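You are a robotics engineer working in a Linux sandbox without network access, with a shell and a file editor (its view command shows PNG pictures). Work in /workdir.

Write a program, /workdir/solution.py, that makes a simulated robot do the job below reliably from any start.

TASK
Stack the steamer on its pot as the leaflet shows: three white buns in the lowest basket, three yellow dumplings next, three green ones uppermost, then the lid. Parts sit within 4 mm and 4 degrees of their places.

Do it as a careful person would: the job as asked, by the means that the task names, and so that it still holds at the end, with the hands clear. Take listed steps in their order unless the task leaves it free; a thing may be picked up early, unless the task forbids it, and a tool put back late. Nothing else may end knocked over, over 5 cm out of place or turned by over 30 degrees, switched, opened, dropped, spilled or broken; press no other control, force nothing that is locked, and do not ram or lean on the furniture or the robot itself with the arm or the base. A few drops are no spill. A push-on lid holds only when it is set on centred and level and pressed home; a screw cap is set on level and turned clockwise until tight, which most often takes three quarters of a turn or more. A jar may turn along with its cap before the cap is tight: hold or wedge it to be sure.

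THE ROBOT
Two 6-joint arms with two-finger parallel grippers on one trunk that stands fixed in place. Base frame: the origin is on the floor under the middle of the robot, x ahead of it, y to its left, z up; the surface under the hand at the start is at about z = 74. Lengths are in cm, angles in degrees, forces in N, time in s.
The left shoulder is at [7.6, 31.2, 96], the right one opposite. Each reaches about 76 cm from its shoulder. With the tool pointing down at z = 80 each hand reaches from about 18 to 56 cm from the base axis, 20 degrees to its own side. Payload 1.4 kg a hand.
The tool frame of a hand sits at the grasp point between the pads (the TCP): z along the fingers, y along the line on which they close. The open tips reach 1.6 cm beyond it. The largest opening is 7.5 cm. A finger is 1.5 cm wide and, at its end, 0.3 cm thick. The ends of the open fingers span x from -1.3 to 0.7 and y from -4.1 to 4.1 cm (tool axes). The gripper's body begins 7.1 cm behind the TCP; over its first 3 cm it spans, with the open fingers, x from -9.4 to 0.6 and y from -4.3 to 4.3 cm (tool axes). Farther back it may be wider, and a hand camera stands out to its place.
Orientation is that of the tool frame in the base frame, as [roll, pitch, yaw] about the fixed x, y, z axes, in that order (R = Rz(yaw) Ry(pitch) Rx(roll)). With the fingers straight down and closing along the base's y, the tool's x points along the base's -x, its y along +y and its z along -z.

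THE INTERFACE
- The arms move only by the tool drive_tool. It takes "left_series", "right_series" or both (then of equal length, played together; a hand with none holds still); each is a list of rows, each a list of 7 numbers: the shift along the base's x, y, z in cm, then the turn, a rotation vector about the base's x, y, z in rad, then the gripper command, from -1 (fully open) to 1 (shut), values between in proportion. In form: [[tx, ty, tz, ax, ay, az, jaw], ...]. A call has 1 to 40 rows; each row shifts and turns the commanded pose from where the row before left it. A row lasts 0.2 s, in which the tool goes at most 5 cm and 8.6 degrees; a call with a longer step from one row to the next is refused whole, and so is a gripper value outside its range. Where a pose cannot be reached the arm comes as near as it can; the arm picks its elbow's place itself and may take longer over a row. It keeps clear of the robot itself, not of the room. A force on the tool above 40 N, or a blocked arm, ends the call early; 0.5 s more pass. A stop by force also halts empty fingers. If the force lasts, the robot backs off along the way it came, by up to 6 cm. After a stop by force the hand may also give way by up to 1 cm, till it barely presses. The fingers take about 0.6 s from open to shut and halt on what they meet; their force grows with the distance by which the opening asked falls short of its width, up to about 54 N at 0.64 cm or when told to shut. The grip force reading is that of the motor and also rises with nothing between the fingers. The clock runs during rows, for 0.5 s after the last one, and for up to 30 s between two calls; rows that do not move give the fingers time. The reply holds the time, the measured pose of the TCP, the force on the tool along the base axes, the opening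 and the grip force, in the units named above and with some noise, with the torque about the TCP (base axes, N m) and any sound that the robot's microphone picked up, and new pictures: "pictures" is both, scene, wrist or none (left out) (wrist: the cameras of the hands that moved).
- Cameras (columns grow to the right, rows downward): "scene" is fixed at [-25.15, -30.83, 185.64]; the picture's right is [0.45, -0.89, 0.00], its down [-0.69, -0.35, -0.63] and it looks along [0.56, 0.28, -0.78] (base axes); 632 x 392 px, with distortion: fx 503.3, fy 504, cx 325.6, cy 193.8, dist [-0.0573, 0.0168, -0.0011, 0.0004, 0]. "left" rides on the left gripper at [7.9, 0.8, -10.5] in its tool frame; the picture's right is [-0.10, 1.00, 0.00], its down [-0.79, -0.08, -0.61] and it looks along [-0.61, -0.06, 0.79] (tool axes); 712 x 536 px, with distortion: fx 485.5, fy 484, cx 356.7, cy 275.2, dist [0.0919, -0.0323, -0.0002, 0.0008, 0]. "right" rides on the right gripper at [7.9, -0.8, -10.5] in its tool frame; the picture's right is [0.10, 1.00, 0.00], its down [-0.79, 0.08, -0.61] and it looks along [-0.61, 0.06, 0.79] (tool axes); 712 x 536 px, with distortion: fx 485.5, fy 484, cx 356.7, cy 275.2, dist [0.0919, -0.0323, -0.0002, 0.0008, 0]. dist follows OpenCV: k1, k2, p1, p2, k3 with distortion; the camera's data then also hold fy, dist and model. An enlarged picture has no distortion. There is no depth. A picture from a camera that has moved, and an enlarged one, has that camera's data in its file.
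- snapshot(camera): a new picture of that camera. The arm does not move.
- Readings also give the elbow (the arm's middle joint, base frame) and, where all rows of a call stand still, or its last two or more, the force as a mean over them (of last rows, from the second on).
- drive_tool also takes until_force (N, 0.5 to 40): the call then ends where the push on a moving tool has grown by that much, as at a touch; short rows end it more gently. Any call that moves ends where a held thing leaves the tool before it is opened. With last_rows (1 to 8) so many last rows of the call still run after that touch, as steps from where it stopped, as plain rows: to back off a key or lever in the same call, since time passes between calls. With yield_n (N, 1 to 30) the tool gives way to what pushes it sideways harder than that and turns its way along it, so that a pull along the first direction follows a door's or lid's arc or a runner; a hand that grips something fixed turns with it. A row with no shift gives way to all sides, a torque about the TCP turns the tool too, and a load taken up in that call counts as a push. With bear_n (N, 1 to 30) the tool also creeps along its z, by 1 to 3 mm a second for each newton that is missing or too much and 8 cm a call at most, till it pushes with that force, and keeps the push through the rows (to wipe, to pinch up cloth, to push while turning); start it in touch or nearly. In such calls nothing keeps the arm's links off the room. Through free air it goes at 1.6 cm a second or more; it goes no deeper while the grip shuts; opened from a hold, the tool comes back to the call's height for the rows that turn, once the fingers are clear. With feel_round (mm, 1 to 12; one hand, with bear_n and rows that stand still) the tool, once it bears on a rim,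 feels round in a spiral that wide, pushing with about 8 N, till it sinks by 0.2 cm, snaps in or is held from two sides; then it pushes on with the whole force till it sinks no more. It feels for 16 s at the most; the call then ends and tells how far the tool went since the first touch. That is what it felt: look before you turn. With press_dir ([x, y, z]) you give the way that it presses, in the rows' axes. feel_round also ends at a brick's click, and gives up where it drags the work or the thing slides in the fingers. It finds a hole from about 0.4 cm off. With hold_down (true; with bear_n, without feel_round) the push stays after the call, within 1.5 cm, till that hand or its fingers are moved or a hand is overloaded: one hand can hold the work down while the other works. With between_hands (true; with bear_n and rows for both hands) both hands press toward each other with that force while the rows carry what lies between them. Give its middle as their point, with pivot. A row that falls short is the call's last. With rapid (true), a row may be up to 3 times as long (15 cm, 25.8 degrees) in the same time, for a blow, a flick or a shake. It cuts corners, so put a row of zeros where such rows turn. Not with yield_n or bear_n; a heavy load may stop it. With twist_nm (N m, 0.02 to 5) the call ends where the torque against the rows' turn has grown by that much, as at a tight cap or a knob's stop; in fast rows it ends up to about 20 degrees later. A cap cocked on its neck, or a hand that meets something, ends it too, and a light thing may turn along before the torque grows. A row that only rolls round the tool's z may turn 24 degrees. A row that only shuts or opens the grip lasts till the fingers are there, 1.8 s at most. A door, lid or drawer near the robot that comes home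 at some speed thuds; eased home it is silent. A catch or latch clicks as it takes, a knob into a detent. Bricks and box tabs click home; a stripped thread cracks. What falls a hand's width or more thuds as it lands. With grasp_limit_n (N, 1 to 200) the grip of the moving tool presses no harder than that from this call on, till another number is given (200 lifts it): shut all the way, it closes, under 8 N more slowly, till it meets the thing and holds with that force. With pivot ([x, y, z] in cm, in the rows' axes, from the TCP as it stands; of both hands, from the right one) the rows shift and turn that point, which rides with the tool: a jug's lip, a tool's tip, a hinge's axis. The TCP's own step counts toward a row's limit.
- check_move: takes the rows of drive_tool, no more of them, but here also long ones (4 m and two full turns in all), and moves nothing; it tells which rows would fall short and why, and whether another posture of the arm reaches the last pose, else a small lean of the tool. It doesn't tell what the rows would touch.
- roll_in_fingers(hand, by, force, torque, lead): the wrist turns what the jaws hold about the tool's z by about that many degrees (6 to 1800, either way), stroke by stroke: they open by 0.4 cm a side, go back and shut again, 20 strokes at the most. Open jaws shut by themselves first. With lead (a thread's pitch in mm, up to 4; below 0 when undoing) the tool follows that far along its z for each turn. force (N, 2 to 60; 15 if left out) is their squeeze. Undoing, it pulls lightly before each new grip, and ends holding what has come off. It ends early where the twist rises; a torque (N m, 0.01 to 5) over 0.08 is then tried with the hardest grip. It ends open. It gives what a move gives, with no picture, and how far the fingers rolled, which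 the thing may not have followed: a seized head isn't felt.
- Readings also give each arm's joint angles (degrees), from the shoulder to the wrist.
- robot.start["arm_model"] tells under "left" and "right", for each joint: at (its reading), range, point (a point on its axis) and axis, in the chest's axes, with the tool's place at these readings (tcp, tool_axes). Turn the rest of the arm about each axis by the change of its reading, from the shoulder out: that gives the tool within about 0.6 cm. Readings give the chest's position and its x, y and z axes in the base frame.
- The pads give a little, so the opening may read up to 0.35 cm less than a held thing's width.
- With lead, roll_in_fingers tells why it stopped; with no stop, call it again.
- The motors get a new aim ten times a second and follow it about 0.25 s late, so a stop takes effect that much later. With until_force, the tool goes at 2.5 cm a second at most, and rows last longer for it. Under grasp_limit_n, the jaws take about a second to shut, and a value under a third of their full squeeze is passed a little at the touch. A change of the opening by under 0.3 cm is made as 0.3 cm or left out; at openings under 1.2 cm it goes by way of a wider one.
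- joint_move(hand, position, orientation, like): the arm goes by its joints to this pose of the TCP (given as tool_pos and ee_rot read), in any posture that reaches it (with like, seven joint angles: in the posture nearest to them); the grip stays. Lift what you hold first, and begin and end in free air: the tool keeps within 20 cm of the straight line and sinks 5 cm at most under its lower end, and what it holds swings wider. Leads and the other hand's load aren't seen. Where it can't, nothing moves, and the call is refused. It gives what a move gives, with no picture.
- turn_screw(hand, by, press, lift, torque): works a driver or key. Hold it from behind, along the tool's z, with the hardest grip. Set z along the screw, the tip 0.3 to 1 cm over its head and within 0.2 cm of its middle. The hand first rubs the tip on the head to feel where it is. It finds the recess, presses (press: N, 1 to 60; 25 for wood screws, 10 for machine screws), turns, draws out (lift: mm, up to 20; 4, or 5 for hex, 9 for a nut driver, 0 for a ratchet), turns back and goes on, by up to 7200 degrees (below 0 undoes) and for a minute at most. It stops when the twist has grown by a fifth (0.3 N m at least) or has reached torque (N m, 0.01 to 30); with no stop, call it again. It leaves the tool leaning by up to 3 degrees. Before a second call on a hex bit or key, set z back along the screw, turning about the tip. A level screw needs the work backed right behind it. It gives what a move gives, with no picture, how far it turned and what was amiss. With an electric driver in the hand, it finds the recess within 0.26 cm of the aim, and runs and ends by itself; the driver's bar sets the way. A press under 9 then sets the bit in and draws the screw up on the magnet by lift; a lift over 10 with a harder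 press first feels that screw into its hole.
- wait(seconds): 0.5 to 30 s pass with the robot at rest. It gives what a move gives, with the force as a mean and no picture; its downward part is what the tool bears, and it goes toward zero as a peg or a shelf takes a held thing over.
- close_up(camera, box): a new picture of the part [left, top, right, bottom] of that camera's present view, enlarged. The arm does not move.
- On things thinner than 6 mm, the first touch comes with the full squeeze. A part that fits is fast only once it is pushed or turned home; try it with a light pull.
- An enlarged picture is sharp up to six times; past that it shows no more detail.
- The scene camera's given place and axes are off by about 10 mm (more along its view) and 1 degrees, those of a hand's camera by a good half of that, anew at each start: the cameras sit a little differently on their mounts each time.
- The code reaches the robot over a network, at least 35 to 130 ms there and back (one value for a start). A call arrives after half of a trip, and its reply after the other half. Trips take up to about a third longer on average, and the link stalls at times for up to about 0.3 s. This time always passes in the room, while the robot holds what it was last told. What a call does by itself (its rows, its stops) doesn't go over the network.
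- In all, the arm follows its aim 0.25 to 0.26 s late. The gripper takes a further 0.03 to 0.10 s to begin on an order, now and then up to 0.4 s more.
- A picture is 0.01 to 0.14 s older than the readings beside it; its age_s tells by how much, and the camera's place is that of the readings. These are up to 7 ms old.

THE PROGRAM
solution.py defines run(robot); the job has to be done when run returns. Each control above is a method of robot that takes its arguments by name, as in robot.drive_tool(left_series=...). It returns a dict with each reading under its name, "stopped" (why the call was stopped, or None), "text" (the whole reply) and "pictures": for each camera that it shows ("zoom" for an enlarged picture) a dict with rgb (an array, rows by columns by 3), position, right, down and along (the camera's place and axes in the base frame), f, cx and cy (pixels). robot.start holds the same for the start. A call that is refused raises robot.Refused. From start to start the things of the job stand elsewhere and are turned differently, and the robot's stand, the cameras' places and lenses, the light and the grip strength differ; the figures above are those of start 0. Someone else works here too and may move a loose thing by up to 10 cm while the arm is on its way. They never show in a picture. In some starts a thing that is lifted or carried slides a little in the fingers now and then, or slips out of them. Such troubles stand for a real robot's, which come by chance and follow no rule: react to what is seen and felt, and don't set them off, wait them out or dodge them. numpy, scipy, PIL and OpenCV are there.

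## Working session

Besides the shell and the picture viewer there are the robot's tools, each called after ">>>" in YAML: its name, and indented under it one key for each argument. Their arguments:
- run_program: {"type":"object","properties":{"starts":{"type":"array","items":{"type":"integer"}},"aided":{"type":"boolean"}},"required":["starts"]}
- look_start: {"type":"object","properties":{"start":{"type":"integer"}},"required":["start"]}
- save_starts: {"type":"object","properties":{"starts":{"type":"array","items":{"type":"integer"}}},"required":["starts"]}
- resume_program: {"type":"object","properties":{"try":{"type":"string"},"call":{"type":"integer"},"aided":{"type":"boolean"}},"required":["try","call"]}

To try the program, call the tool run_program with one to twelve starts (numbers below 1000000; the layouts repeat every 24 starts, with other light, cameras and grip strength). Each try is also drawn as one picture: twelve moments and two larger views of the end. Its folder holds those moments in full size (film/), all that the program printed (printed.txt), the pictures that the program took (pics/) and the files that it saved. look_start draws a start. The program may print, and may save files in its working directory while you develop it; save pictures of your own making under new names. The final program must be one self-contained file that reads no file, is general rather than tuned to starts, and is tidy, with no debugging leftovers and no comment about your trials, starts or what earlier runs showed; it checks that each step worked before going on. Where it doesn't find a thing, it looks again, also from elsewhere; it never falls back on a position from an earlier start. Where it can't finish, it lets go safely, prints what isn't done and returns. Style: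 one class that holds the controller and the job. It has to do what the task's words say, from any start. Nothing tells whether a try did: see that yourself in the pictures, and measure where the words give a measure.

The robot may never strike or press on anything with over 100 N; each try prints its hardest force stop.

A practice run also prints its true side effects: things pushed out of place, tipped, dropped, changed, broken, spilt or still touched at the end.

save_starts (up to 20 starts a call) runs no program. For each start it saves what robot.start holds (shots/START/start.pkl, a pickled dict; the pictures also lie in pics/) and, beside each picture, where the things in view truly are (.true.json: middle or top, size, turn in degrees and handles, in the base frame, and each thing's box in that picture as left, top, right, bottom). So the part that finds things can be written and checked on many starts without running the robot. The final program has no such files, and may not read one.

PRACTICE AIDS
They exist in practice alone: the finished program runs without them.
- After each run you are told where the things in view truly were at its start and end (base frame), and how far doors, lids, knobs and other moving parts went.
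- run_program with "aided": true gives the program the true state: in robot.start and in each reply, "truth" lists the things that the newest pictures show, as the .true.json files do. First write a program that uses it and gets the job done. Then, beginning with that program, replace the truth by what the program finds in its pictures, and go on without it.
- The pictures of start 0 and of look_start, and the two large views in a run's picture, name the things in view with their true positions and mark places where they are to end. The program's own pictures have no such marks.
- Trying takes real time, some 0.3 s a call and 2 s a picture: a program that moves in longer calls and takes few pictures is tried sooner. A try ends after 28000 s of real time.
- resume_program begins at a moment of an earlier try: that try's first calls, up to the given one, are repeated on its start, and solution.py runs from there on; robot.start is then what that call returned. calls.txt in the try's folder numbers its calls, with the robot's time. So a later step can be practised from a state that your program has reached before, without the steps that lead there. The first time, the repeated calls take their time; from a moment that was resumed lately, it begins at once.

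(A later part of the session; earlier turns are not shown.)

```bash
cd /workdir; ls; wc -l src/*.py; cat mk.sh; cat src/a_head.py
```

```text
dev
mk.sh
pics
runs
shots
solution.py
src
src_v1
src_v2
src_v3
src_v4
src_v5
src_v6
src_v7
start0
   467 src/a_head.py
   369 src/b_est.py
   165 src/c_find.py
   310 src/d_plan.py
   164 src/e_move.py
   459 src/f_job.py
   114 src/z_dev.py
  2048 total
#!/bin/bash
# usage: mk.sh [experiment file]
cd /workdir; cat src/[a-y]_*.py src/z_dev.py $1 > solution.py; python -c "import ast;ast.parse(open('solution.py').read())"
"""Stack the dumpling steamer on its pot as the leaflet shows.

Both hand cameras look at the table. One Kalman filter matches the outlines of the
parts to the pictures and so learns where the parts are and how each arm truly
differs from its readings. Every part is then picked, measured in the hand, set
down and checked, in the order of the leaflet. Lengths are in cm, angles in degrees.
"""
from contextlib import suppress

import cv2
import numpy as np
from numpy.linalg import inv, norm
from scipy.spatial.distance import cdist
from scipy.spatial.transform import Rotation


class Record:
    """A bundle of named values."""

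    def __init__(self, **values):
        self.__dict__.update(values)


class Setback(Exception):
    """A step did not work out as planned."""


class Impasse(Exception):
    """The job cannot be finished."""


# ---------------------------------------------------------------- the robot
HANDS = ("left", "right")
OTHER = {"left": "right", "right": "left"}
SIDE = {"left": 1, "right": -1}
UP = np.array([0.0, 0.0, 1.0])
AXES = np.eye(3)[[2, 1, 1, 1, 0, 2]]
UPPER_ARM, FOREARM, ELBOW_SET = 26.4, np.hypot(6, 24.5), np.arctan2(6, 24.5)
STRETCH = 51.0                                   # shoulder to wrist, just short of straight
JOINT_LOW = np.array([-100, -80, 15, -83, -82, -113])
JOINT_HIGH = np.array([100, 112, 165, 83, 82, 113])
FRICTION = np.array([0.33, 0.2, 0.5, 0.65, 0.58, 0.77])  # how far an unloaded joint trails its aim
DRAG = np.array([0, 0.14, 0.09, 0.35, 1.2, 0])           # and how much farther for each N m on it
DROOP = np.array([0, 0.04, 0.02, 0.1, 0.7, 0])           # how far it gives to each N m of the arm's weight
GIVE = np.array([0.7, 0.7, 0.7, 5.7, 5.7, 5.7])          # and to each N m of a load
DRIFT = np.array([0.03, 0.03, 0.03, 0.05, 0.05, 0.05])   # how far the commanded pose may stray from its record
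SHOULDER_LIFT = np.eye(6)[1]
BACKLASH = np.array([0.18, 0.075, 0.02, 0.02, 0.07, 0.05])
LEAD_IN = 1.2 * np.eye(6)[0]                     # a last swing that takes up the backlash of the first joint
LINK_MASSES = ((1, (0, 0, 13), 1.2), (2, (-5, 0, 12), 1.0), (3, (0, 0, 5), 0.45),
               (4, (0, 0, 1), 0.4), (5, (0, 0, 7), 0.7))
FULL_OPENING = 7.5
TRUNK_FRONT, TRUNK_TOP = 15.0, 94.0
ARM_MARGIN = 2.0                                 # extra room between the two arms
VIEW_LEAD = 22.0                                 # from the fingers' line to the clear part of the picture
FINGERTIP = (0.55, 0.13, 1.6)                    # x, y beyond the pad, z

# What the filter learns about an arm, six numbers each: usual value and spread.
ARM_ERRORS = {
    "zero": (np.zeros(6), [2, 2, 2, 2.5, 2.5, 2.5]),
    "stand": (np.zeros(6), [1, 1, 1, 1, 1, 1]),
    "mount": (np.zeros(6), [0.5, 0.5, 0.5, 0.7, 0.7, 0.7]),
    "play": (BACKLASH, [0.02, 0.03, 0.03, 0.03, 0.04, 0.04]),
    "sag": ([0, 0.04, 0.03, 0.35, 0.8, 0.5], [0.01, 0.04, 0.04, 0.25, 0.4, 0.3]),
    "wobble": (np.zeros(6), [0.06, 0.06, 0.06, 0.1, 0.1, 0.1]),
    "illusion": (np.zeros(6), [0.1, 0.1, 0.1, 2, 2, 2]),   # how far off a dumpling seems between the fingers
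}

# ---------------------------------------------------------------- the parts
TABLE, BOARD_TOP = 74.0, 75.2
FOOT, FLOOR = 0.8, 1.2                           # a basket's foot and slats, above its bottom
WALL = 7.55                                      # radius of the middle of a basket's wall
RING = 3.65                                      # radius on which the dumplings sit
LAYERS = ("bun", "shumai", "green")

# rings: (radius, height, half that shows it); hull: (radius, height) of a convex body;
# solids: (inner radius, outer radius, bottom, top); spots: (radius, height) showing the tint.
SHAPES = {
    "pot": Record(
        radius=8.3, height=6.0, tint="plain", spots=[(7.8, 6.0)],
        rings=[(8.27, 6.0, "far"), (8.3, 6.0, "near"), (7.35, 5.82, "far face"), (7.42, 5.96, "near face")],
        sides=[], solids=[(7.3, 8.3, 0, 6.0), (0, 7.4, 0, 0.3)]),
    "basket": Record(
        radius=7.9, height=5.8, tint="bamboo", spots=[(7.55, 5.8)],
        rings=[(8.0, 5.8, "far"), (7.97, 5.78, "near"), (7.28, 5.67, "far face"), (7.31, 5.74, "near face"),
               (7.97, 0.77, "near")],
        sides=[(7.95, 1.2, 5.5)], solids=[(7.2, 7.9, FOOT, 5.8), (0, 7.0, 0, FLOOR)]),
    "lid": Record(
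        radius=7.9, height=5.9, tint="bamboo", spots=[(5.0, 3.6)],
        rings=[(8.0, 2.93, "far"), (7.98, 2.98, "near"), (7.98, 0.79, "near")],
        sides=[(7.97, 1.1, 2.8)], solids=[(0, 7.9, FOOT, 3.1), (0, 5.0, 0, 3.8), (0, 3.0, 0, 4.1), (0, 1.2, 0, 5.9)]),
    "bun": Record(
        radius=2.3, height=3.4, tint="white", spots=[(1.0, 2.6)],
        hull=[(1.5, 0), (2.0, .3), (2.22, .8), (2.29, 1.35), (2.2, 1.95), (1.76, 2.55), (1.05, 2.97), (.48, 3.4)], sides=[],
        solids=[(0, 2.3, 0, 1.9), (0, 1.8, 0, 2.6), (0, 0.9, 0, 3.4)]),
    "shumai": Record(
        radius=1.85, height=3.2, tint="golden", spots=[(0.8, 3.0)],
        hull=[(1.55, 0), (1.77, .3), (1.8, 1.0), (1.78, 2.9)], sides=[],
        solids=[(0, 1.85, 0, 3.2)]),
    "green": Record(
        radius=2.0, height=3.2, tint="green", spots=[(0.9, 2.4)],
        hull=[(1.3, 0), (1.75, .28), (1.95, .75), (2.0, 1.27), (1.92, 1.85), (1.54, 2.4), (.92, 2.8), (.42, 3.2)], sides=[],
        solids=[(0, 2.0, 0, 1.8), (0, 1.6, 0, 2.45), (0, 0.8, 0, 3.2)]),
}
HANDLE = np.array([(8.5, 2.2), (9.6, 2.05), (10.3, 1.3), (10.3, -1.3), (9.6, -2.05), (8.5, -2.2)])
HANDLE_HEIGHT, HANDLE_WIRE = 4.75, 0.33
BOARD_SIZE = np.array([40.0, 12.0])
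LEAFLET_BEHIND, LEAFLET_LEAN, LEAFLET_TOP = 13.5, 0.45, 101.0
WORK_AREA = ((16, 94), (-32, 54))

# How a part is held: at which height and where on the fingers, how wide they may read on it and when
# just clear of it, and how hard they grip; its mass (kg).
HOLDS = {
    "basket": Record(height=4.9, pinch=(0, 0, 0), widths=(0.33, 1.05), loose=1.55, force=35, mass=0.09),
    "lid": Record(height=5.25, pinch=(0, 0, 1.0), widths=(1.6, 2.65), loose=3.2, force=25, mass=0.08),
    "bun": Record(height=1.35, pinch=(0.3, 0, 0.9), widths=(2.8, 4.7), loose=5.1, force=2, mass=0.03),
    "shumai": Record(height=2.1, pinch=(0.3, 0, 0.85), widths=(2.0, 3.8), loose=4.15, force=4, mass=0.02),
    "green": Record(height=1.27, pinch=(0.3, 0, 0.9), widths=(2.3, 4.1), loose=4.5, force=2, mass=0.02),
}
DROPS = (0, 0.4, 0.8)                            # heights over the slats at which a dumpling may be let go
RIM_GAP = 0.35                                   # room that the fingers keep to the basket as they let go
REACH_MARGIN = 0.7                               # a held basket may hang this much farther out than planned
LIFT = 3.5                                       # how far above its grip a hand is clear of a part
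PARTS = {"basket": 3, "lid": 1, "pot": 1, "green": 3, "shumai": 3, "bun": 3}

# Tolerances of a trim: shifts along and turns about x, y, z.
ROUGH = (0.25, 0.25, 0.6, 2.5, 2.5, 2.5)
GRASPING = (0.15, 0.15, 0.18, 2.5, 2.5, 2.5)
AIMING = (0.08, 0.08, 0.2, 3, 3, 3)
SETTING = (0.12, 0.12, 0.27, 5, 5, 5)
SEATING = (0.09, 0.09, 0.2, 1.3, 1.3, 1.3)

# How far a placed part may be off: sideways, in height, in tilt and in the turn of its slats.
SOFT_LIMITS, LIMITS, TASK_LIMITS = (0.31, 0.4, 10, 1), (0.28, 0.28, 2.5, 2.3), (0.4, 0.4, 4, 4)

# Tool poses well above the table: place, heading, tilt.
PARKED = {"left": ((27, 44, 98), 0, 10), "right": ((28, -30, 98), 0, 10)}
SURVEY = {
    "left": (((44, 20, 98), -35, 12), ((50, 30, 94), -70, 15), ((58, 34, 97), 5, 32), ((60, 20, 96), -10, 35),
             ((52, 8, 98), -35, 25), ((36, 8, 95), -75, 12)),
    "right": (((40, 2, 96), 45, 18), ((52, -4, 98), 45, 32), ((42, -14, 97), 0, 14), ((27, -10, 96), 50, 2),
              ((30, 2, 96), 20, 14), ((44, 2, 94), 80, 25)),
}
SEARCH_PLACES = ((50, 16), (36, 0), (60, 30), (74, 34), (76, 16), (62, 2), (48, -14), (28, -10), (36, -24))

OUTLINE_ERROR = np.array([0.03, 0.03, 0.03, 0.2, 0.2, 0.2])
SOFT_OUTLINE_ERROR = np.array([0.05, 0.05, 0.05, 3, 3, 3])

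# Spreads of a thing's pose: shifts along x, y, z and tilts about x, y.
STANDING = (1.0, 1.0, 0.02, 0.1, 0.1)            # newly found on a flat top
NUDGED = (0.5, 0.5, 0.05, 0.5, 0.5)              # touched where it stands
SHIFTED = (0.25, 0.25, 0.05, 0.5, 0.5)           # touched in the stack
CARRIED = (0.08, 0.04, 0.08, 0.8, 0.8)           # after a move in the fingers
SLID = (0.7, 0.7, 0.7, 6, 6)                     # after a slide in the fingers, or askew in the stack
TUMBLED = (0.6, 0.6, 0.6, 12, 12)                # newly found, and not upright

# The tilts at which a dumpling that fell may come to rest, and those of the tool that sets it upright.
RESTS = {"bun": (0, 95, 140), "shumai": (0, 90, 180), "green": (0, 95, 140)}
STRAY_TILTS = np.arange(-48, 61, 4.0)


# ---------------------------------------------------------------- geometry
def frame(shift=(0, 0, 0), turn=(0, 0, 0)):
    """Transforms from shifts and rotation vectors. Like all helpers here, it takes stacks."""
    shift, turn = np.broadcast_arrays(np.asarray(shift, float), np.asarray(turn, float))
    pose = np.zeros(shift.shape[:-1] + (4, 4))
    rotation = Rotation.from_rotvec(np.radians(turn).reshape(-1, 3)).as_matrix()
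    pose[..., :3, :3] = rotation.reshape(shift.shape[:-1] + (3, 3))
    pose[..., :3, 3] = shift
    pose[..., 3, 3] = 1
    return pose


def nudge(six):
    return frame(six[..., :3], six[..., 3:])


def spin(axis, angle):
    return frame(turn=np.asarray(angle, float)[..., None] * np.eye(3)[axis])


def apply(pose, points):
    return np.asarray(points) @ np.swapaxes(pose[..., :3, :3], -1, -2) + pose[..., None, :3, 3]


def step(start, end):
    """The shift and the rotation vector, in outer axes, from one pose to another."""
    rotation = end[..., :3, :3] @ np.swapaxes(start[..., :3, :3], -1, -2)
    turn = Rotation.from_matrix(rotation.reshape(-1, 3, 3)).as_rotvec(degrees=True)
    return np.concatenate([end[..., :3, 3] - start[..., :3, 3], turn.reshape(rotation.shape[:-1])], -1)


def unit(vectors):
    return vectors / np.maximum(norm(vectors, axis=-1, keepdims=True), 1e-9)


def level(angle):
    angle = np.radians(angle)
    return np.stack([np.cos(angle), np.sin(angle), 0 * angle], -1)


def bearing(vector):
    return np.degrees(np.arctan2(vector[..., 1], vector[..., 0]))


def wrap(angle, period=360):
    return (angle + period / 2) % period - period / 2


def grid(*axes):
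    return [a.ravel() for a in np.meshgrid(*axes, indexing="ij")]


def tool_pose(place, heading, tilt):
    """Fingers down, then raised by tilt toward heading; the camera hangs below and behind."""
    return frame(place) @ spin(2, heading) @ spin(1, 180 - np.asarray(tilt, float))


# ---------------------------------------------------------------- the arm as it reads
def shoulder(hand):
    return np.array([6.0, 30.0 * SIDE[hand], 96.0])


def links(hand, joints):
    """The frames of the six joints and of the tool."""
    origins = (shoulder(hand), (2, 0, 0), (0, 0, UPPER_ARM), (-6, 0, 24.5), (0, 0, 7.41), (0, 0, 0))
    frames = [np.eye(4)]
    for i, origin in enumerate(origins):
        frames.append(frames[-1] @ frame(origin, joints[..., i, None] * AXES[i]))
    return frames[1:] + [frames[-1] @ frame((4.4, 0, 16.62))]


def forward(hand, joints):
    return links(hand, joints)[-1]


def inverse(hand, pose):
    """Joint angles for a tool pose, and the room left to the arm's limits (below 0: out of reach)."""
    x_axis, z_axis = pose[..., :3, 0], pose[..., :3, 2]
    wrist = pose[..., :3, 3] - 4.4 * x_axis - 16.62 * z_axis - shoulder(hand)
    swing = bearing(wrist)
    ahead, across = level(swing), level(swing + 90)
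    pitch = np.arctan2((z_axis * ahead).sum(-1), z_axis[..., 2]) % (2 * np.pi)
    out = norm(wrist[..., :2], axis=-1) - 2 - 7.41 * np.sin(pitch)
    up = wrist[..., 2] - 7.41 * np.cos(pitch)
    span = np.hypot(out, up)
    bend = np.arccos(np.clip((span ** 2 - UPPER_ARM ** 2 - FOREARM ** 2) / (2 * UPPER_ARM * FOREARM), -1, 1))
    lean = np.arctan2(out, up) - np.arctan2(FOREARM * np.sin(bend), UPPER_ARM + FOREARM * np.cos(bend))
    unrolled = ahead * np.cos(pitch)[..., None] - np.sin(pitch)[..., None] * UP
    roll = np.arctan2((np.cross(unrolled, x_axis) * z_axis).sum(-1), (unrolled * x_axis).sum(-1))
    yaw = -np.arcsin(np.clip((z_axis * across).sum(-1), -1, 1))
    elbow = bend + ELBOW_SET
    joints = np.degrees(np.stack([np.radians(swing), lean, elbow, pitch - lean - elbow, yaw, roll], -1))
    room = np.minimum(joints - JOINT_LOW, JOINT_HIGH - joints).min(-1) / 5
    return joints, np.minimum(room, STRETCH - span)


def weight_torques(hand, joints, masses=LINK_MASSES):
    frames = links(hand, joints)
    torques = np.zeros(joints.shape)
    for link, centre, mass in masses:
        centre = apply(frames[link], [centre])[..., 0, :]
        for j in range(min(link + 1, 6)):
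            moment = np.cross(centre - frames[j][..., :3, 3], (0, 0, -0.0981 * mass))
            torques[..., j] += (moment * (frames[j][..., :3, :3] @ AXES[j])).sum(-1)
    return torques


def above(hand, pose, height, tip=0):
    """Tool poses raised by a height and tipped up on the way, as a stretched arm has to lift them."""
    place = pose[..., :3, 3]
    sideways = level(bearing(place - shoulder(hand)) - 90)
    return frame(place + height * UP, np.asarray(0.9 * height + tip)[..., None] * sideways) @ frame(-place) @ pose


def finger(side, opening):
    """Points on the edges of one wedge-shaped finger, in the tool frame."""
    low, high = np.arange(1.6, -7.1, -0.43), np.r_[np.arange(1.6, -5, -0.4), -5, -6, -7]
    z = np.r_[low, high]
    x = np.r_[0.65 + 0 * low, np.interp(-high, [-1.6, 0.3, 2.4, 3.9, 5, 7], [-0.7, -2.3, -4.4, -6.2, -8.6, -9.4])]
    thickness = np.interp(-z, [-1.6, -0.8, 1.1, 2.5, 7], [0.3, 0.45, 0.52, 1.05, 2.4])
    return np.vstack([np.c_[x, side * (opening / 2 + t), z] for t in (0 * z, thickness)])


# ---------------------------------------------------------------- pictures
def project(view, points):
    """Pixels of points given in the camera's frame."""
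    depth = np.maximum(points[..., 2], 1.0)
    x, y = points[..., 0] / depth, points[..., 1] / depth
    k1, k2, p1, p2 = view.distortion[:4]
    r2 = np.minimum(x * x + y * y, 1.5)
    gain = 1 + r2 * (k1 + k2 * r2)
    return np.stack([x * gain + 2 * p1 * x * y + p2 * (r2 + 2 * x * x),
                     y * gain + 2 * p2 * x * y + p1 * (r2 + 2 * y * y)], -1) * view.focal + view.centre


def lookup(image, pixels, *layer):
    """Values of an image (or of layers of a stack of images) at the nearest pixels."""
    rows, columns = image.shape[-2:]
    return image[(*layer, np.clip(pixels[..., 1] + 0.5, 0, rows - 1).astype(int),
                  np.clip(pixels[..., 0] + 0.5, 0, columns - 1).astype(int))]


def edge_maps(soft):
    """For eight directions, how surely an edge runs near each pixel (fine and coarse), and the grain."""
    gx, gy = (cv2.Sobel(soft, cv2.CV_32F, *order, scale=0.125) for order in ((1, 0), (0, 1)))
    xx, xy, yy = (cv2.blur((a * b).sum(2), (3, 3)) for a, b in ((gx, gx), (gx, gy), (gy, gy)))
    grain = max(0.12, 2.5 * float(np.sqrt(np.percentile(xx + yy, 30))))
    fine, coarse = [], []
    for c, s, _ in level(np.arange(8) * 22.5).tolist():
        across = c * c * xx + 2 * c * s * xy + s * s * yy
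        strength = np.sqrt(np.maximum(across - 4 * (xx + yy - across), 0))
        sure = (255 * strength / (strength + grain)).astype(np.uint8)
        fine.append(cv2.blur(sure, (3, 3)))
        coarse.append(cv2.blur(cv2.dilate(sure, np.ones((7, 7))), (5, 5)))
    return np.array(fine), np.array(coarse), grain


def tint_maps(rgb):
    """Which pixels have which colour, with the greys of the picture taken as neutral."""
    log = np.log(cv2.GaussianBlur(rgb.astype(np.float32), (0, 0), 1.2) + 6)
    red, blue, light = log[..., 0] - log[..., 1], log[..., 2] - log[..., 1], log.mean(2)
    grey = (light > np.percentile(light, 50)) & (abs(red) < 0.25) & (abs(blue) < 0.3)
    white = light.max()
    if grey.any():
        red, blue, white = red - np.median(red[grey]), blue - np.median(blue[grey]), np.median(light[grey])
    plain, pink = (abs(red) < 0.15) & (blue > -0.2), (red > 0.14) & (blue > -0.22)
    return {"plain": plain, "white": plain & (light > white - 0.6), "green": (red < -0.14) & (blue < -0.25),
            "pink": pink, "golden": pink | (red > 0.03) & (blue < -0.25 - 1.6 * red),
            "bamboo": (red > -0.02) & (blue < -0.16)}


def outline(kind, eye):
    """Points and tangents of the edges that a part shows to an eye, all in the part's frame."""
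    shape = SHAPES[kind]
    points, tangents = [], []
    if kind in LAYERS:
        sight = eye - (0, 0, shape.height / 2)
        first = unit(np.cross(sight, (1e-3, 0, 1)))
        circle = level(np.arange(0, 361, 2.0))
        normals = circle[:, :1] * first + circle[:, 1:2] * np.cross(unit(sight), first)
        normals = unit(normals + sight * 0.85 * shape.radius / (sight @ sight))
        radii, heights = np.array(shape.hull).T
        outermost = (np.outer(norm(normals[:, :2], axis=1), radii) + np.outer(normals[:, 2], heights)).argmax(1)
        edge = np.c_[unit(normals[:, :2]) * radii[outermost, None], heights[outermost]]
        lengths = np.r_[0, np.cumsum(norm(np.cross(np.diff(edge, axis=0), unit(sight)), axis=1))]
        edge = np.stack([np.interp(np.arange(40) / 40 * lengths[-1], lengths, column) for column in edge.T], 1)
        points.append(edge)
        tangents.append(unit(np.roll(edge, 1, 0) - np.roll(edge, -1, 0)))
    else:
        outward = level(np.arange(0, 360, np.clip(norm(eye) / 6, 2, 5)))
        for radius, height, half in shape.rings:
            ring = outward * radius + (0, 0, height)
            sight = unit(eye - ring)
            keep = (sight * outward).sum(1) * (1 if "near" in half else -1) > 0.02
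            if "face" in half:
                keep &= sight[:, 2] > 0.25
            points.append(ring[keep])
            tangents.append(np.cross(UP, outward[keep]))
    for radius, bottom, top in shape.sides:
        heights = np.arange(bottom, top, 0.4)
        if norm(eye[:2]) > max(1.1 * radius, 0.5 * eye[2]):
            for side in (-1, 1):
                angle = bearing(eye) + side * np.degrees(np.arccos(radius / norm(eye[:2])))
                points.append(radius * level(angle) + np.outer(heights, UP))
                tangents.append(np.tile(UP, (len(heights), 1)))
    return np.vstack(points), np.vstack(tangents)


def distance(kind, points):
    """How far points lie outside a part (below 0: inside), in the part's frame."""
    radius, height = np.hypot(points[..., 0], points[..., 1]), points[..., 2]
    least = np.inf
    for inner, outer, bottom, top in SHAPES[kind].solids:
        out = np.maximum(radius - outer, inner - radius) if inner else radius - outer
        up = np.maximum(height - top, bottom - height)
        least = np.minimum(least, np.hypot(np.maximum(out, 0), np.maximum(up, 0)) + np.minimum(np.maximum(out, up), 0))
    return least


def surface(kind):
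    """Points on a part's rims, in its frame."""
    circle = level(np.arange(0, 360, 30.0 if kind in LAYERS else 12.0))
    rims = SHAPES[kind].hull[:4] if kind in LAYERS else [(7.0, 0), (7.9, FOOT), SHAPES[kind].rings[0][:2]]
    return np.vstack([radius * circle + (0, 0, height) for radius, height in rims])


def body_grip(kind, heading, tilt, roll):
    """The tool's pose in the frame of a dumpling or the lid that it holds."""
    hold = HOLDS[kind]
    return tool_pose(hold.height * UP, heading, tilt) @ spin(2, roll) @ frame(np.negative(hold.pinch))


def middle(kind):
    return 0.47 * SHAPES[kind].height * UP


def seat_height(kind, below):
    """How far above a pot's or basket's bottom a part rests in or on it."""
    return FLOOR if kind in LAYERS else SHAPES[below].height - FOOT


def lowest(kind, pose):
    """The height of a dumpling's lowest point."""
    radii, heights = np.array(SHAPES[kind].hull).T
    return pose[2, 3] + (heights * pose[2, 2] - radii * norm(pose[:2, 2])).min()


def leaning_cost(uprightness):
    """How bad it is to let go of a dumpling that leans, by the cosine of its tilt. A little does not matter."""
    return np.interp(np.degrees(np.arccos(np.clip(uprightness, -1, 1))), (0, 30, 70, 180), (0, 0.3, 2, 4))


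def wall_grip(heading, tilt, side):
    """The tool's pose in the frame of a basket whose wall it pinches."""
    height = HOLDS["basket"].height + np.clip(0.02 * (tilt - 45), -0.2, 0.4)
    return tool_pose(WALL * level(heading + 90 * side) + 0.15 * level(heading) + np.outer(height, UP), heading, tilt)


def blocks(kind, points, eye):
    """Which points a part hides from an eye, all in the part's frame."""
    ray = eye - points
    hidden = np.zeros(len(points), bool)
    a, b = (ray[:, :2] ** 2).sum(1) + 1e-9, (ray[:, :2] * points[:, :2]).sum(1)
    for inner, outer, bottom, top in SHAPES[kind].solids:
        radius = (inner + outer) / 2 if inner else outer - 0.15
        root = np.sqrt(np.maximum(b * b - a * ((points[:, :2] ** 2).sum(1) - radius ** 2), 0))
        enter, leave = (-b - root) / a, (-b + root) / a
        for first, last in ((enter, enter), (leave, leave)) if inner else ((enter, leave),):
            first, last = np.maximum(first, 0), np.minimum(last, 1)
            heights = points[:, 2] + np.array([first, last]) * ray[:, 2]
            hidden |= (root > 0) & (first <= last) & (heights.max(0) > bottom + 0.05) & (heights.min(0) < top - 0.12)
    return hidden


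def edge_pixels(view, pose, points, tangents):
    """Pixels of edge points of a part at a pose in the camera's frame, and the normals there."""
    pixels = project(view, apply(pose, points))
    along = unit(project(view, apply(pose, points + 0.05 * tangents)) - pixels)
    return pixels, along[..., ::-1] * (1, -1)


def edge_score(view, maps, poses, points, tangents):
    """For each pose, the summed edge strength under the outline and the number of points in view."""
    normals = edge_pixels(view, poses[len(poses) // 2], points, tangents)[1]
    directions = np.round(bearing(normals) / 22.5).astype(int) % 8
    pixels = project(view, apply(poses, points))
    shown = lookup(view.clear, pixels) > 0
    return (lookup(maps, pixels, directions) * shown).sum(1) / 255, shown.sum(1)


def trace(view, pixels, normals, reach):
    """How far along each normal the picture's edge lies, and whether there is one."""
    offsets = np.arange(-reach - 1, reach + 1.1, 0.5)
    line = pixels[:, None] + offsets[:, None] * normals[:, None]
    along = normals[:, None, ::-1] * (1, -1)
    colours = sum(cv2.remap(view.soft, (line + k * along).astype(np.float32), None, cv2.INTER_LINEAR)
                  for k in (-2, 0, 2)) / 3
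    slope, offsets = norm(colours[:, 2:] - colours[:, :-2], axis=2), offsets[1:-1]
    peaks = (slope[:, 1:-1] >= slope[:, :-2]) & (slope[:, 1:-1] >= slope[:, 2:])
    best = np.argmax(peaks * slope[:, 1:-1] * np.exp(-0.5 * (offsets[1:-1] / reach) ** 2), 1)
    rows = np.arange(len(pixels))
    before, at, after = (slope[rows, best + k] for k in range(3))
    shift = 0.25 * (before - after) / np.minimum(before - 2 * at + after, -1e-6)
    return offsets[best + 1] + np.clip(shift, -0.25, 0.25), peaks[rows, best] & (at > view.grain)
```

```bash
cd /workdir; cat src/b_est.py
```

```text
class Steamer:
    """The controller and the job."""

    def __init__(self, robot):
        self.robot = robot
        self.random = np.random.default_rng(0)
        self.things, self.slots, self.homes, self.failures, self.last_places = [], [], [], [], {}
        self.board = self.leaflet = self.handles = None
        self.base = Record(kind="pot", thing=None)
        self.state = np.concatenate([usual for _ in HANDS for usual, _ in ARM_ERRORS.values()]).astype(float)
        self.covariance = np.diag(np.concatenate([spread for _ in HANDS for _, spread in ARM_ERRORS.values()]) ** 2)
        self.arms, self.posture = {}, {}
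        for i, hand in enumerate(HANDS):
            joints = self.read_joints(robot.start, hand)
            first = 6 * len(ARM_ERRORS) * i
            self.arms[hand] = Record(
                aim=joints.copy(), jaw=-1.0, extra_lag=np.zeros((2, 6)), load=None, retreat=0,
                mount=inv(self.read_pose(robot.start, hand)) @ self.read_camera(robot.start["pictures"][hand]),
                errors={name: slice(first + 6 * k, first + 6 * k + 6) for k, name in enumerate(ARM_ERRORS)})
            self.posture[hand] = Record(joints=joints, slack=np.zeros(6), opening=FULL_OPENING)

    # ------------------------------------------------------------ readings
    @staticmethod
    def read_pose(reply, hand):
        turn = Rotation.from_euler("xyz", reply[hand + "_ee_rot"], degrees=True).as_rotvec(degrees=True)
        return frame(reply[hand + "_tool_pos"], turn)

    @staticmethod
    def read_camera(picture):
        axes = np.array([picture["right"], picture["down"], picture["along"]], float).T
        return frame(picture["position"], Rotation.from_matrix(axes).as_rotvec(degrees=True))

    def read_joints(self, reply, hand):
        """The joint readings, sharpened by the tool's place, which is read more finely."""
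        joints = np.array(reply[hand + "_joint angles"], float)[[0, 1, 3, 4, 5, 6]] - (0, 0, 0, 0, 90, 0)
        if hand == "left":
            joints *= (-1, 1, 1, 1, -1, -1)
        pose = forward(hand, joints)
        slopes = step(pose, forward(hand, joints + 0.01 * np.eye(6)))[:, :3] / 0.01
        miss = reply[hand + "_tool_pos"] - pose[:3, 3]
        return joints + slopes @ np.linalg.solve(slopes.T @ slopes + 0.02 * np.eye(3), miss)

    # ------------------------------------------------------------ the estimate
    def assume(self, posture):
        """Take the arms to be in this posture; the part of their error that is local fades."""
        for hand in HANDS:
            keep = np.exp(-norm(posture[hand].joints - self.posture[hand].joints) / 20)
            wobble = self.arms[hand].errors["wobble"]
            self.state[wobble] *= keep
            self.covariance[wobble] *= keep
            self.covariance[:, wobble] *= keep
            self.covariance[wobble, wobble] += (1 - keep ** 2) * np.diag(ARM_ERRORS["wobble"][1]) ** 2
        self.posture = dict(posture)

    def tool(self, hand, state=None, joints=None):
        """Where the tool truly is at the present joint readings, or would be at others."""
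        state = self.state if state is None else state
        joints = self.posture[hand].joints if joints is None else joints
        error = {name: state[..., part] for name, part in self.arms[hand].errors.items()}
        true = (joints + error["zero"] + error["play"] * self.posture[hand].slack
                + error["sag"] * weight_torques(hand, joints))
        stand = frame(shoulder(hand)) @ nudge(error["stand"]) @ frame(-shoulder(hand))
        return stand @ forward(hand, true) @ frame((0, 0, -12)) @ nudge(error["wobble"]) @ frame((0, 0, 12))

    def mount(self, hand, state=None):
        state = self.state if state is None else state
        return self.arms[hand].mount @ nudge(state[..., self.arms[hand].errors["mount"]])

    def camera(self, hand, state=None):
        return self.tool(hand, state) @ self.mount(hand, state)

    def own_pose(self, thing, state=None):
        """A thing's pose in the frame of the hand that holds it, else in the room."""
        five = (self.state if state is None else state)[..., thing.part]
        return thing.origin @ frame(five[..., :3], five[..., [3, 4, 4]] * (1, 1, 0))

    def pose(self, thing, state=None):
        pose = self.own_pose(thing, state)
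        return self.tool(thing.hand, state) @ pose if thing.hand else pose

    def place(self, thing):
        return self.pose(thing)[:3, 3]

    def centre(self, thing):
        return apply(self.pose(thing), [middle(thing.kind)])[0]

    def add(self, kind, pose, spread):
        size = len(self.state)
        self.state, self.covariance = np.pad(self.state, (0, 5)), np.pad(self.covariance, (0, 5))
        thing = Record(part=slice(size, size + 5), kind=kind, hand=None, misses=0, slats=0.0, slats_doubt=np.inf)
        self.things.append(thing)
        self.reset(thing, pose, spread)
        return thing

    def reset(self, thing, pose, spread, hand=None):
        """Forget where a thing was, and expect it near this pose in the room or in a hand."""
        thing.origin, thing.hand = pose, hand
        self.forget(thing.part, np.diag(spread) ** 2)

    def forget(self, part, covariance):
        self.state[part] = self.covariance[part] = self.covariance[:, part] = 0
        self.covariance[part, part] = covariance

    def loosen(self, thing, spread):
        """Allow that a thing has moved, and with it what is stacked on it."""
        motion = np.zeros((len(self.state), 5))
        motion[thing.part] = np.diag(spread)
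        for rider in self.riders(thing):
            motion[rider.part][:3] = (inv(rider.origin) @ thing.origin)[:3, :3] @ motion[thing.part][:3]
        self.covariance = self.covariance + motion @ motion.T

    def riders(self, thing):
        """The placed parts that rest on a thing, directly or not."""
        direct = [slot.thing for slot in self.slots if slot.thing and slot.below.thing is thing]
        return direct + [rider for part in direct for rider in self.riders(part)]

    def is_placed(self, thing):
        return any(slot.thing is thing for slot in self.slots)

    def uncovered(self):
        """All things but those under a placed basket or lid."""
        covered = [slot.below for slot in self.slots if slot.thing and slot.kind not in LAYERS]
        covered += [slot for slot in self.slots if slot.kind in LAYERS and slot.below in covered]
        return [thing for thing in self.things if thing not in [slot.thing for slot in covered]]

    def leave(self, thing, height, spread):
        """Hand a held thing over to the room, level at a height. Its place keeps its tie to the arm's errors."""
        pose = self.pose(thing)
        origin = frame((*pose[:2, 3], height), bearing(pose[:3, 0]) * UP)
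        change = np.eye(len(self.state))
        change[thing.part] = 0
        change[thing.part][:2] = self.slopes(lambda state: (inv(origin) @ self.pose(thing, state))[..., :2, 3])[1]
        self.covariance = change @ self.covariance @ change.T
        self.state[thing.part] = 0
        thing.origin, thing.hand = origin, None
        self.loosen(thing, spread)

    def slopes(self, function):
        values = function(self.state + np.vstack([0 * self.state, 0.01 * np.eye(len(self.state))]))
        return values[0], (values[1:] - values[0]).T / 0.01

    def correct(self, predict, measured, noise):
        """An iterated Kalman update with a measurement of predict(state)."""
        before = self.state
        for _ in range(3):
            expected, slopes = self.slopes(predict)
            gain = np.linalg.solve(slopes @ self.covariance @ slopes.T + noise, slopes @ self.covariance).T
            self.state = before + gain @ (measured - expected + slopes @ (self.state - before))
        self.covariance = self.covariance - gain @ slopes @ self.covariance
        self.covariance = (self.covariance + self.covariance.T) / 2

    # ------------------------------------------------------------ seeing
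    def develop(self, hand, picture):
        rgb = np.asarray(picture["rgb"])
        soft = cv2.GaussianBlur(np.sqrt(rgb.astype(np.float32)), (0, 0), 0.8)
        fine, coarse, grain = edge_maps(soft)
        return Record(hand=hand, posture=dict(self.posture), soft=soft, fine=fine, coarse=coarse, grain=grain,
                      tints=tint_maps(rgb), distortion=picture["dist"], seen=[],
                      focal=np.array([picture["f"], picture["fy"]]), centre=np.array([picture["cx"], picture["cy"]]))

    def enter(self, view):
        """Go to the moment of a view, and mark the pixels that the robot itself does not cover."""
        self.assume(view.posture)
        view.pose = self.camera(view.hand)
        view.clear = np.zeros(view.soft.shape[:2], np.uint8)
        view.clear[6:-60, 6:-6] = 1
        for hand in HANDS:
            into_view = inv(view.pose) @ self.tool(hand)
            for side in (-1, 1):
                points = apply(into_view, finger(side, self.posture[hand].opening))
                if points[:, 2].min() > 2:
                    hull = cv2.convexHull(project(view, points).astype(np.int32))
                    cv2.fillConvexPoly(view.clear, hull, 0)
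                    cv2.polylines(view.clear, [hull], True, 0, 8)
        centres, radii = self.bulk(OTHER[view.hand], self.posture[OTHER[view.hand]].joints)
        centres = apply(inv(view.pose), centres)
        for centre, pixel, radius in zip(centres, project(view, centres), radii):
            if centre[2] > 4 and abs(pixel).max() < 2000:
                cv2.circle(view.clear, pixel.astype(int).tolist(), int(radius * view.focal[0] / centre[2]), 0, -1)

    def unhidden(self, view, points, skip=None):
        """Which of these points in the room no known thing hides."""
        shown = np.ones(len(points), bool)
        for thing in self.things:
            if thing is not skip:
                local = apply(inv(self.pose(thing)), np.vstack([points, view.pose[:3, 3]]))
                shown &= ~blocks(thing.kind, local[:-1], local[-1])
        return shown

    def visible(self, view, kind, pose, skip=None):
        """The part of an outline that no other part hides or borders on, for a pose in the camera's frame."""
        eye = inv(pose)[:3, 3]
        points, tangents = outline(kind, eye)
        nearest = 4 if skip and skip.hand else 9
        in_room = apply(view.pose @ pose, points)
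        keep = self.unhidden(view, in_room, skip) & (apply(pose, points)[:, 2] > nearest)
        if kind not in LAYERS:
            keep &= ~blocks(kind, points, eye)
            for other in self.things:
                if other is not skip and other.kind not in LAYERS:
                    keep &= distance(other.kind, apply(inv(self.pose(other)), in_room)) > 0.7
        return points[keep], tangents[keep]

    def hunt(self, view, pose, spread, points, tangents):
        """The change of pose, within its spread, that lays an outline best on the picture's edges."""
        best, factor = np.zeros(6), np.linalg.cholesky(spread)
        trials = self.random.normal(size=(40, 6)) @ factor.T
        blur = np.median(project(view, apply(pose @ nudge(trials), points)).std(0).max(1))
        count, width = int(np.clip(25 * blur ** 2, 200, 5000)), 1.5
        while blur * width > 1.5:
            trials = best + width * self.random.normal(size=(count, 6)) @ factor.T
            trials[count // 2] = best
            maps = view.coarse if blur * width > 6 else view.fine
            total, shown = edge_score(view, maps, pose @ nudge(trials), points, tangents)
            oddness = (np.linalg.solve(factor, trials.T) ** 2).sum(0)
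            best = trials[np.argmax(total / np.maximum(shown, 0.7 * shown[count // 2] + 1) - 0.003 * oddness)]
            count, width = 400, 0.55 * width
        return best

    def match(self, view, thing, least_support=0.55, most_oddness=40):
        """Fit a thing's outline to a view and learn from it.

        Returns the share of the outline that lies on edges: 0 if the thing is not there, None if too little shows.
        """
        def apparent(state):
            illusion = pinched * state[..., self.arms[view.hand].errors["illusion"]]
            return inv(self.camera(view.hand, state)) @ self.pose(thing, state) @ nudge(illusion)

        def relative(state):
            return step(np.eye(4), inv(pose) @ apparent(state))

        if thing.kind == "basket" and thing.hand == view.hand:
            return None
        soft = thing.kind in LAYERS
        pinched = soft and thing.hand == view.hand
        view.pose = self.camera(view.hand)
        pose = apparent(self.state)
        points, tangents = self.visible(view, thing.kind, pose, thing)
        needed = 14 if pinched else 8 if soft and thing.hand else 18 if soft else 40
        if lookup(view.clear, project(view, apply(pose, points))).sum() < needed or pose[2, 3] > 60:
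            return None
        error = np.diag(SOFT_OUTLINE_ERROR if soft else OUTLINE_ERROR) ** 2
        size_error = inv(pose)[:3, 3] * (0.008 if pinched else 0.02 if soft else 0.002)
        error[:3, :3] += np.outer(size_error, size_error)
        slopes = self.slopes(relative)[1]
        spread = slopes @ self.covariance @ slopes.T + error
        spread[5], spread[:, 5], spread[5, 5] = 0, 0, 1e-4
        change = self.hunt(view, pose, spread, points, tangents)
        scale = max(1.0, 25 / pose[2, 3]) * (1.5 if soft else 1)
        for reach in (3.5, 2.5, 2, 2):
            points, tangents = self.visible(view, thing.kind, pose @ nudge(change), thing)
            pixels, normals = edge_pixels(view, pose @ nudge(change), points, tangents)
            keep = lookup(view.clear, pixels) > 0
            if keep.sum() < 0.7 * needed:
                return None
            points, pixels, normals = points[keep], pixels[keep], normals[keep]
            offsets, found = trace(view, pixels, normals, reach * scale)
            moved = project(view, apply(pose @ nudge(change + 0.01 * np.eye(6)), points))
            rows, more = ((moved - pixels) * normals).sum(2).T / 0.01, np.zeros(6)
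            for _ in range(4):
                misfit = offsets - rows @ more
                weights = found / (1 + (misfit / (0.3 * reach * scale)) ** 2) / (0.7 * scale) ** 2
                certainty = rows.T @ (rows * weights[:, None]) + 1e-4 * np.eye(6)
                pull = rows.T @ (weights * offsets)
                more = np.linalg.solve(certainty + inv(spread), pull - inv(spread) @ change)
            change = change + more
        support = np.mean(found & (abs(misfit) < 1.2 * scale))
        oddness = change @ inv(spread) @ change
        view.log = getattr(view, "log", []) + [(thing, support, oddness, len(points), pixels, found)]  # DEV
        if support < least_support or oddness > most_oddness:
            return 0
        self.correct(relative, change - more + np.linalg.solve(certainty, pull), inv(certainty) + error)
        return support

    def study(self, view):
        """Match all known things to a view, the best known first. One that does not fit may have moved a little."""
        self.enter(view)
        view.seen = []
        doubt = np.diag(self.covariance)
        for thing in sorted(self.uncovered(), key=lambda t: (bool(t.hand), t.kind in LAYERS, doubt[t.part][:3].sum())):
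            found = self.match(view, thing, most_oddness=20)
            if found == 0:
                before = self.covariance
                self.loosen(thing, SLID if thing.hand else SHIFTED if self.is_placed(thing) else NUDGED)
                if not view.seen:
                    wobble = self.arms[view.hand].errors["wobble"]
                    self.covariance[wobble, wobble] += np.diag(ARM_ERRORS["wobble"][1]) ** 2 * 9
                found = self.match(view, thing, least_support=0.7, most_oddness=20)
                if not found:
                    self.covariance = before
                    thing.misses += 1
            if found:
                thing.misses = 0
                view.seen.append(thing)
        for thing in view.seen:
            if thing.kind == "basket" and not self.riders(thing):
                self.read_slats(view, thing)
        return view

    def learn_fingertips(self, views):
        """The fingertips stay dark in all views of a camera; they tell how it sits on the hand."""
        view = views[0]
        mean = np.mean([v.soft.mean(2) for v in views], 0)
        opening = view.posture[view.hand].opening
        for side in (-1, 1):
            tip = np.array([FINGERTIP]) * (1, side, 1) + (0, side * opening / 2, 0)
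            column, row = project(view, apply(inv(self.mount(view.hand)), tip))[0].astype(int)
            top, left = max(row - 80, 0), max(column - 80, 0)
            window = mean[top:row + 120, left:column + 80]
            dark = window < (np.percentile(window, 8) + np.percentile(window[:60], 50)) / 2
            labels = cv2.connectedComponents(dark.astype(np.uint8))[1]
            rows, columns = np.nonzero(labels == np.bincount(labels[-1], labels[-1] > 0).argmax())
            if rows.min() > 0:
                pixel = (left + columns[rows < rows.min() + 3].mean(), top + rows.min())
                self.correct(lambda state: project(view, apply(inv(self.mount(view.hand, state)), tip))[..., 0, :],
                             np.array(pixel), 2.0 ** 2 * np.eye(2))

    def coloured_spots(self, view):
        """The green dumplings and the pink tops of the yellow ones: (kind, height, pixel, place)."""
        spots = []
        for kind, tint, height, radius in (("green", "green", 1.5, 1.85), ("shumai", "pink", 2.8, 1.2)):
            mask = cv2.morphologyEx(view.tints[tint].astype(np.uint8), cv2.MORPH_CLOSE, np.ones((5, 5)))
            _, _, boxes, centres = cv2.connectedComponentsWithStats(mask)
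            for (left, top, width, tall, area), pixel in zip(boxes[1:], centres[1:]):
                ray = view.pose[:3, :3] @ np.r_[(pixel - view.centre) / view.focal, 1]
                depth = (BOARD_TOP + height - view.pose[2, 3]) / min(ray[2], -0.1)
                size = max(width, tall) * depth / view.focal[0] / 2
                whole = min(left, top) > 0 and view.clear[top:top + tall, left:left + width].mean() > 0.97
                if whole and area > 0.6 * width * tall and 0.7 < size / radius < 1.4 and depth < 55:
                    spots.append((kind, height, pixel, view.pose[:3, 3] + depth * ray - (0, 0, height)))
        return spots

    def rough_in(self, views):
        """Bring the arms' errors down to millimetres, with the coloured dumplings as landmarks."""
        for view in views:
            self.enter(view)
            spots = self.coloured_spots(view)
            pairs = [(i, thing, self.place(thing) - spot[3]) for i, spot in enumerate(spots)
                     for thing in self.things if thing.kind == spot[0]]
            shifts = np.array([shift for _, _, shift in pairs]).reshape(-1, 3)
            known = {}
            if len(pairs) and norm(shifts, axis=1).min() < 10:
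                agree = norm(shifts[:, None] - shifts, axis=2) < 2.5
                best = np.argmax(agree.sum(1) - norm(shifts, axis=1) / 5 - 9 * (norm(shifts, axis=1) > 10))
                known = {i: thing for (i, thing, _), same in zip(pairs, agree[best]) if same}
            for i in sorted(range(len(spots)), key=lambda i: i not in known):
                kind, height, pixel, place = spots[i]
                thing = known.get(i) or self.add(kind, frame(place), (10, 10, 0.1, 0.1, 0.1))
                self.correct(lambda state: project(view, apply(
                    inv(self.camera(view.hand, state)) @ self.pose(thing, state), [(0, 0, height)]))[..., 0, :],
                    pixel, 2.5 ** 2 * np.eye(2))
        self.things = []

    def bulk(self, hand, joints):
        """Balls (centres, radii) that cover an arm's links, gripper body and camera."""
        lens = self.mount(hand)[:3]
        balls = [(-0.6, y, -8.5, 1.6) for y in (-4.5, -1.5, 1.5, 4.5)]
        balls += [(x, y, -8.5, 2.0) for x in (-4, -8) for y in (-4, 0, 4)]
        balls += [(-4.4, 0, z, 3.4) for z in (-11.5, -14.5, -17.5)]
        balls += [(*(lens[:, 3] - behind * lens[:, 2]), radius) for behind, radius in ((0.6, 1.2), (2.3, 1.8))]
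        balls += [(x, 0, -12.3, 0.9) for x in (0.5, 2.5, 4.5, 6.5)]
        balls = np.array(balls)
        frames = links(hand, joints + self.state[self.arms[hand].errors["zero"]])
        centres = [apply(self.tool(hand, joints=joints), balls[:, :3]),
                   apply(frames[1], [(0, 0, z) for z in (14, 20, UPPER_ARM)]),
                   apply(frames[2], [(-6, 0, z) for z in (0, 6, 12, 18, 24.5)]),
                   apply(frames[3], [(0, 0, 4), (-3.5, 0, 7.4), (-7, 0, 7.4)])]
        return np.concatenate(centres, -2), np.r_[balls[:, 3], [4.0] * 11]
```

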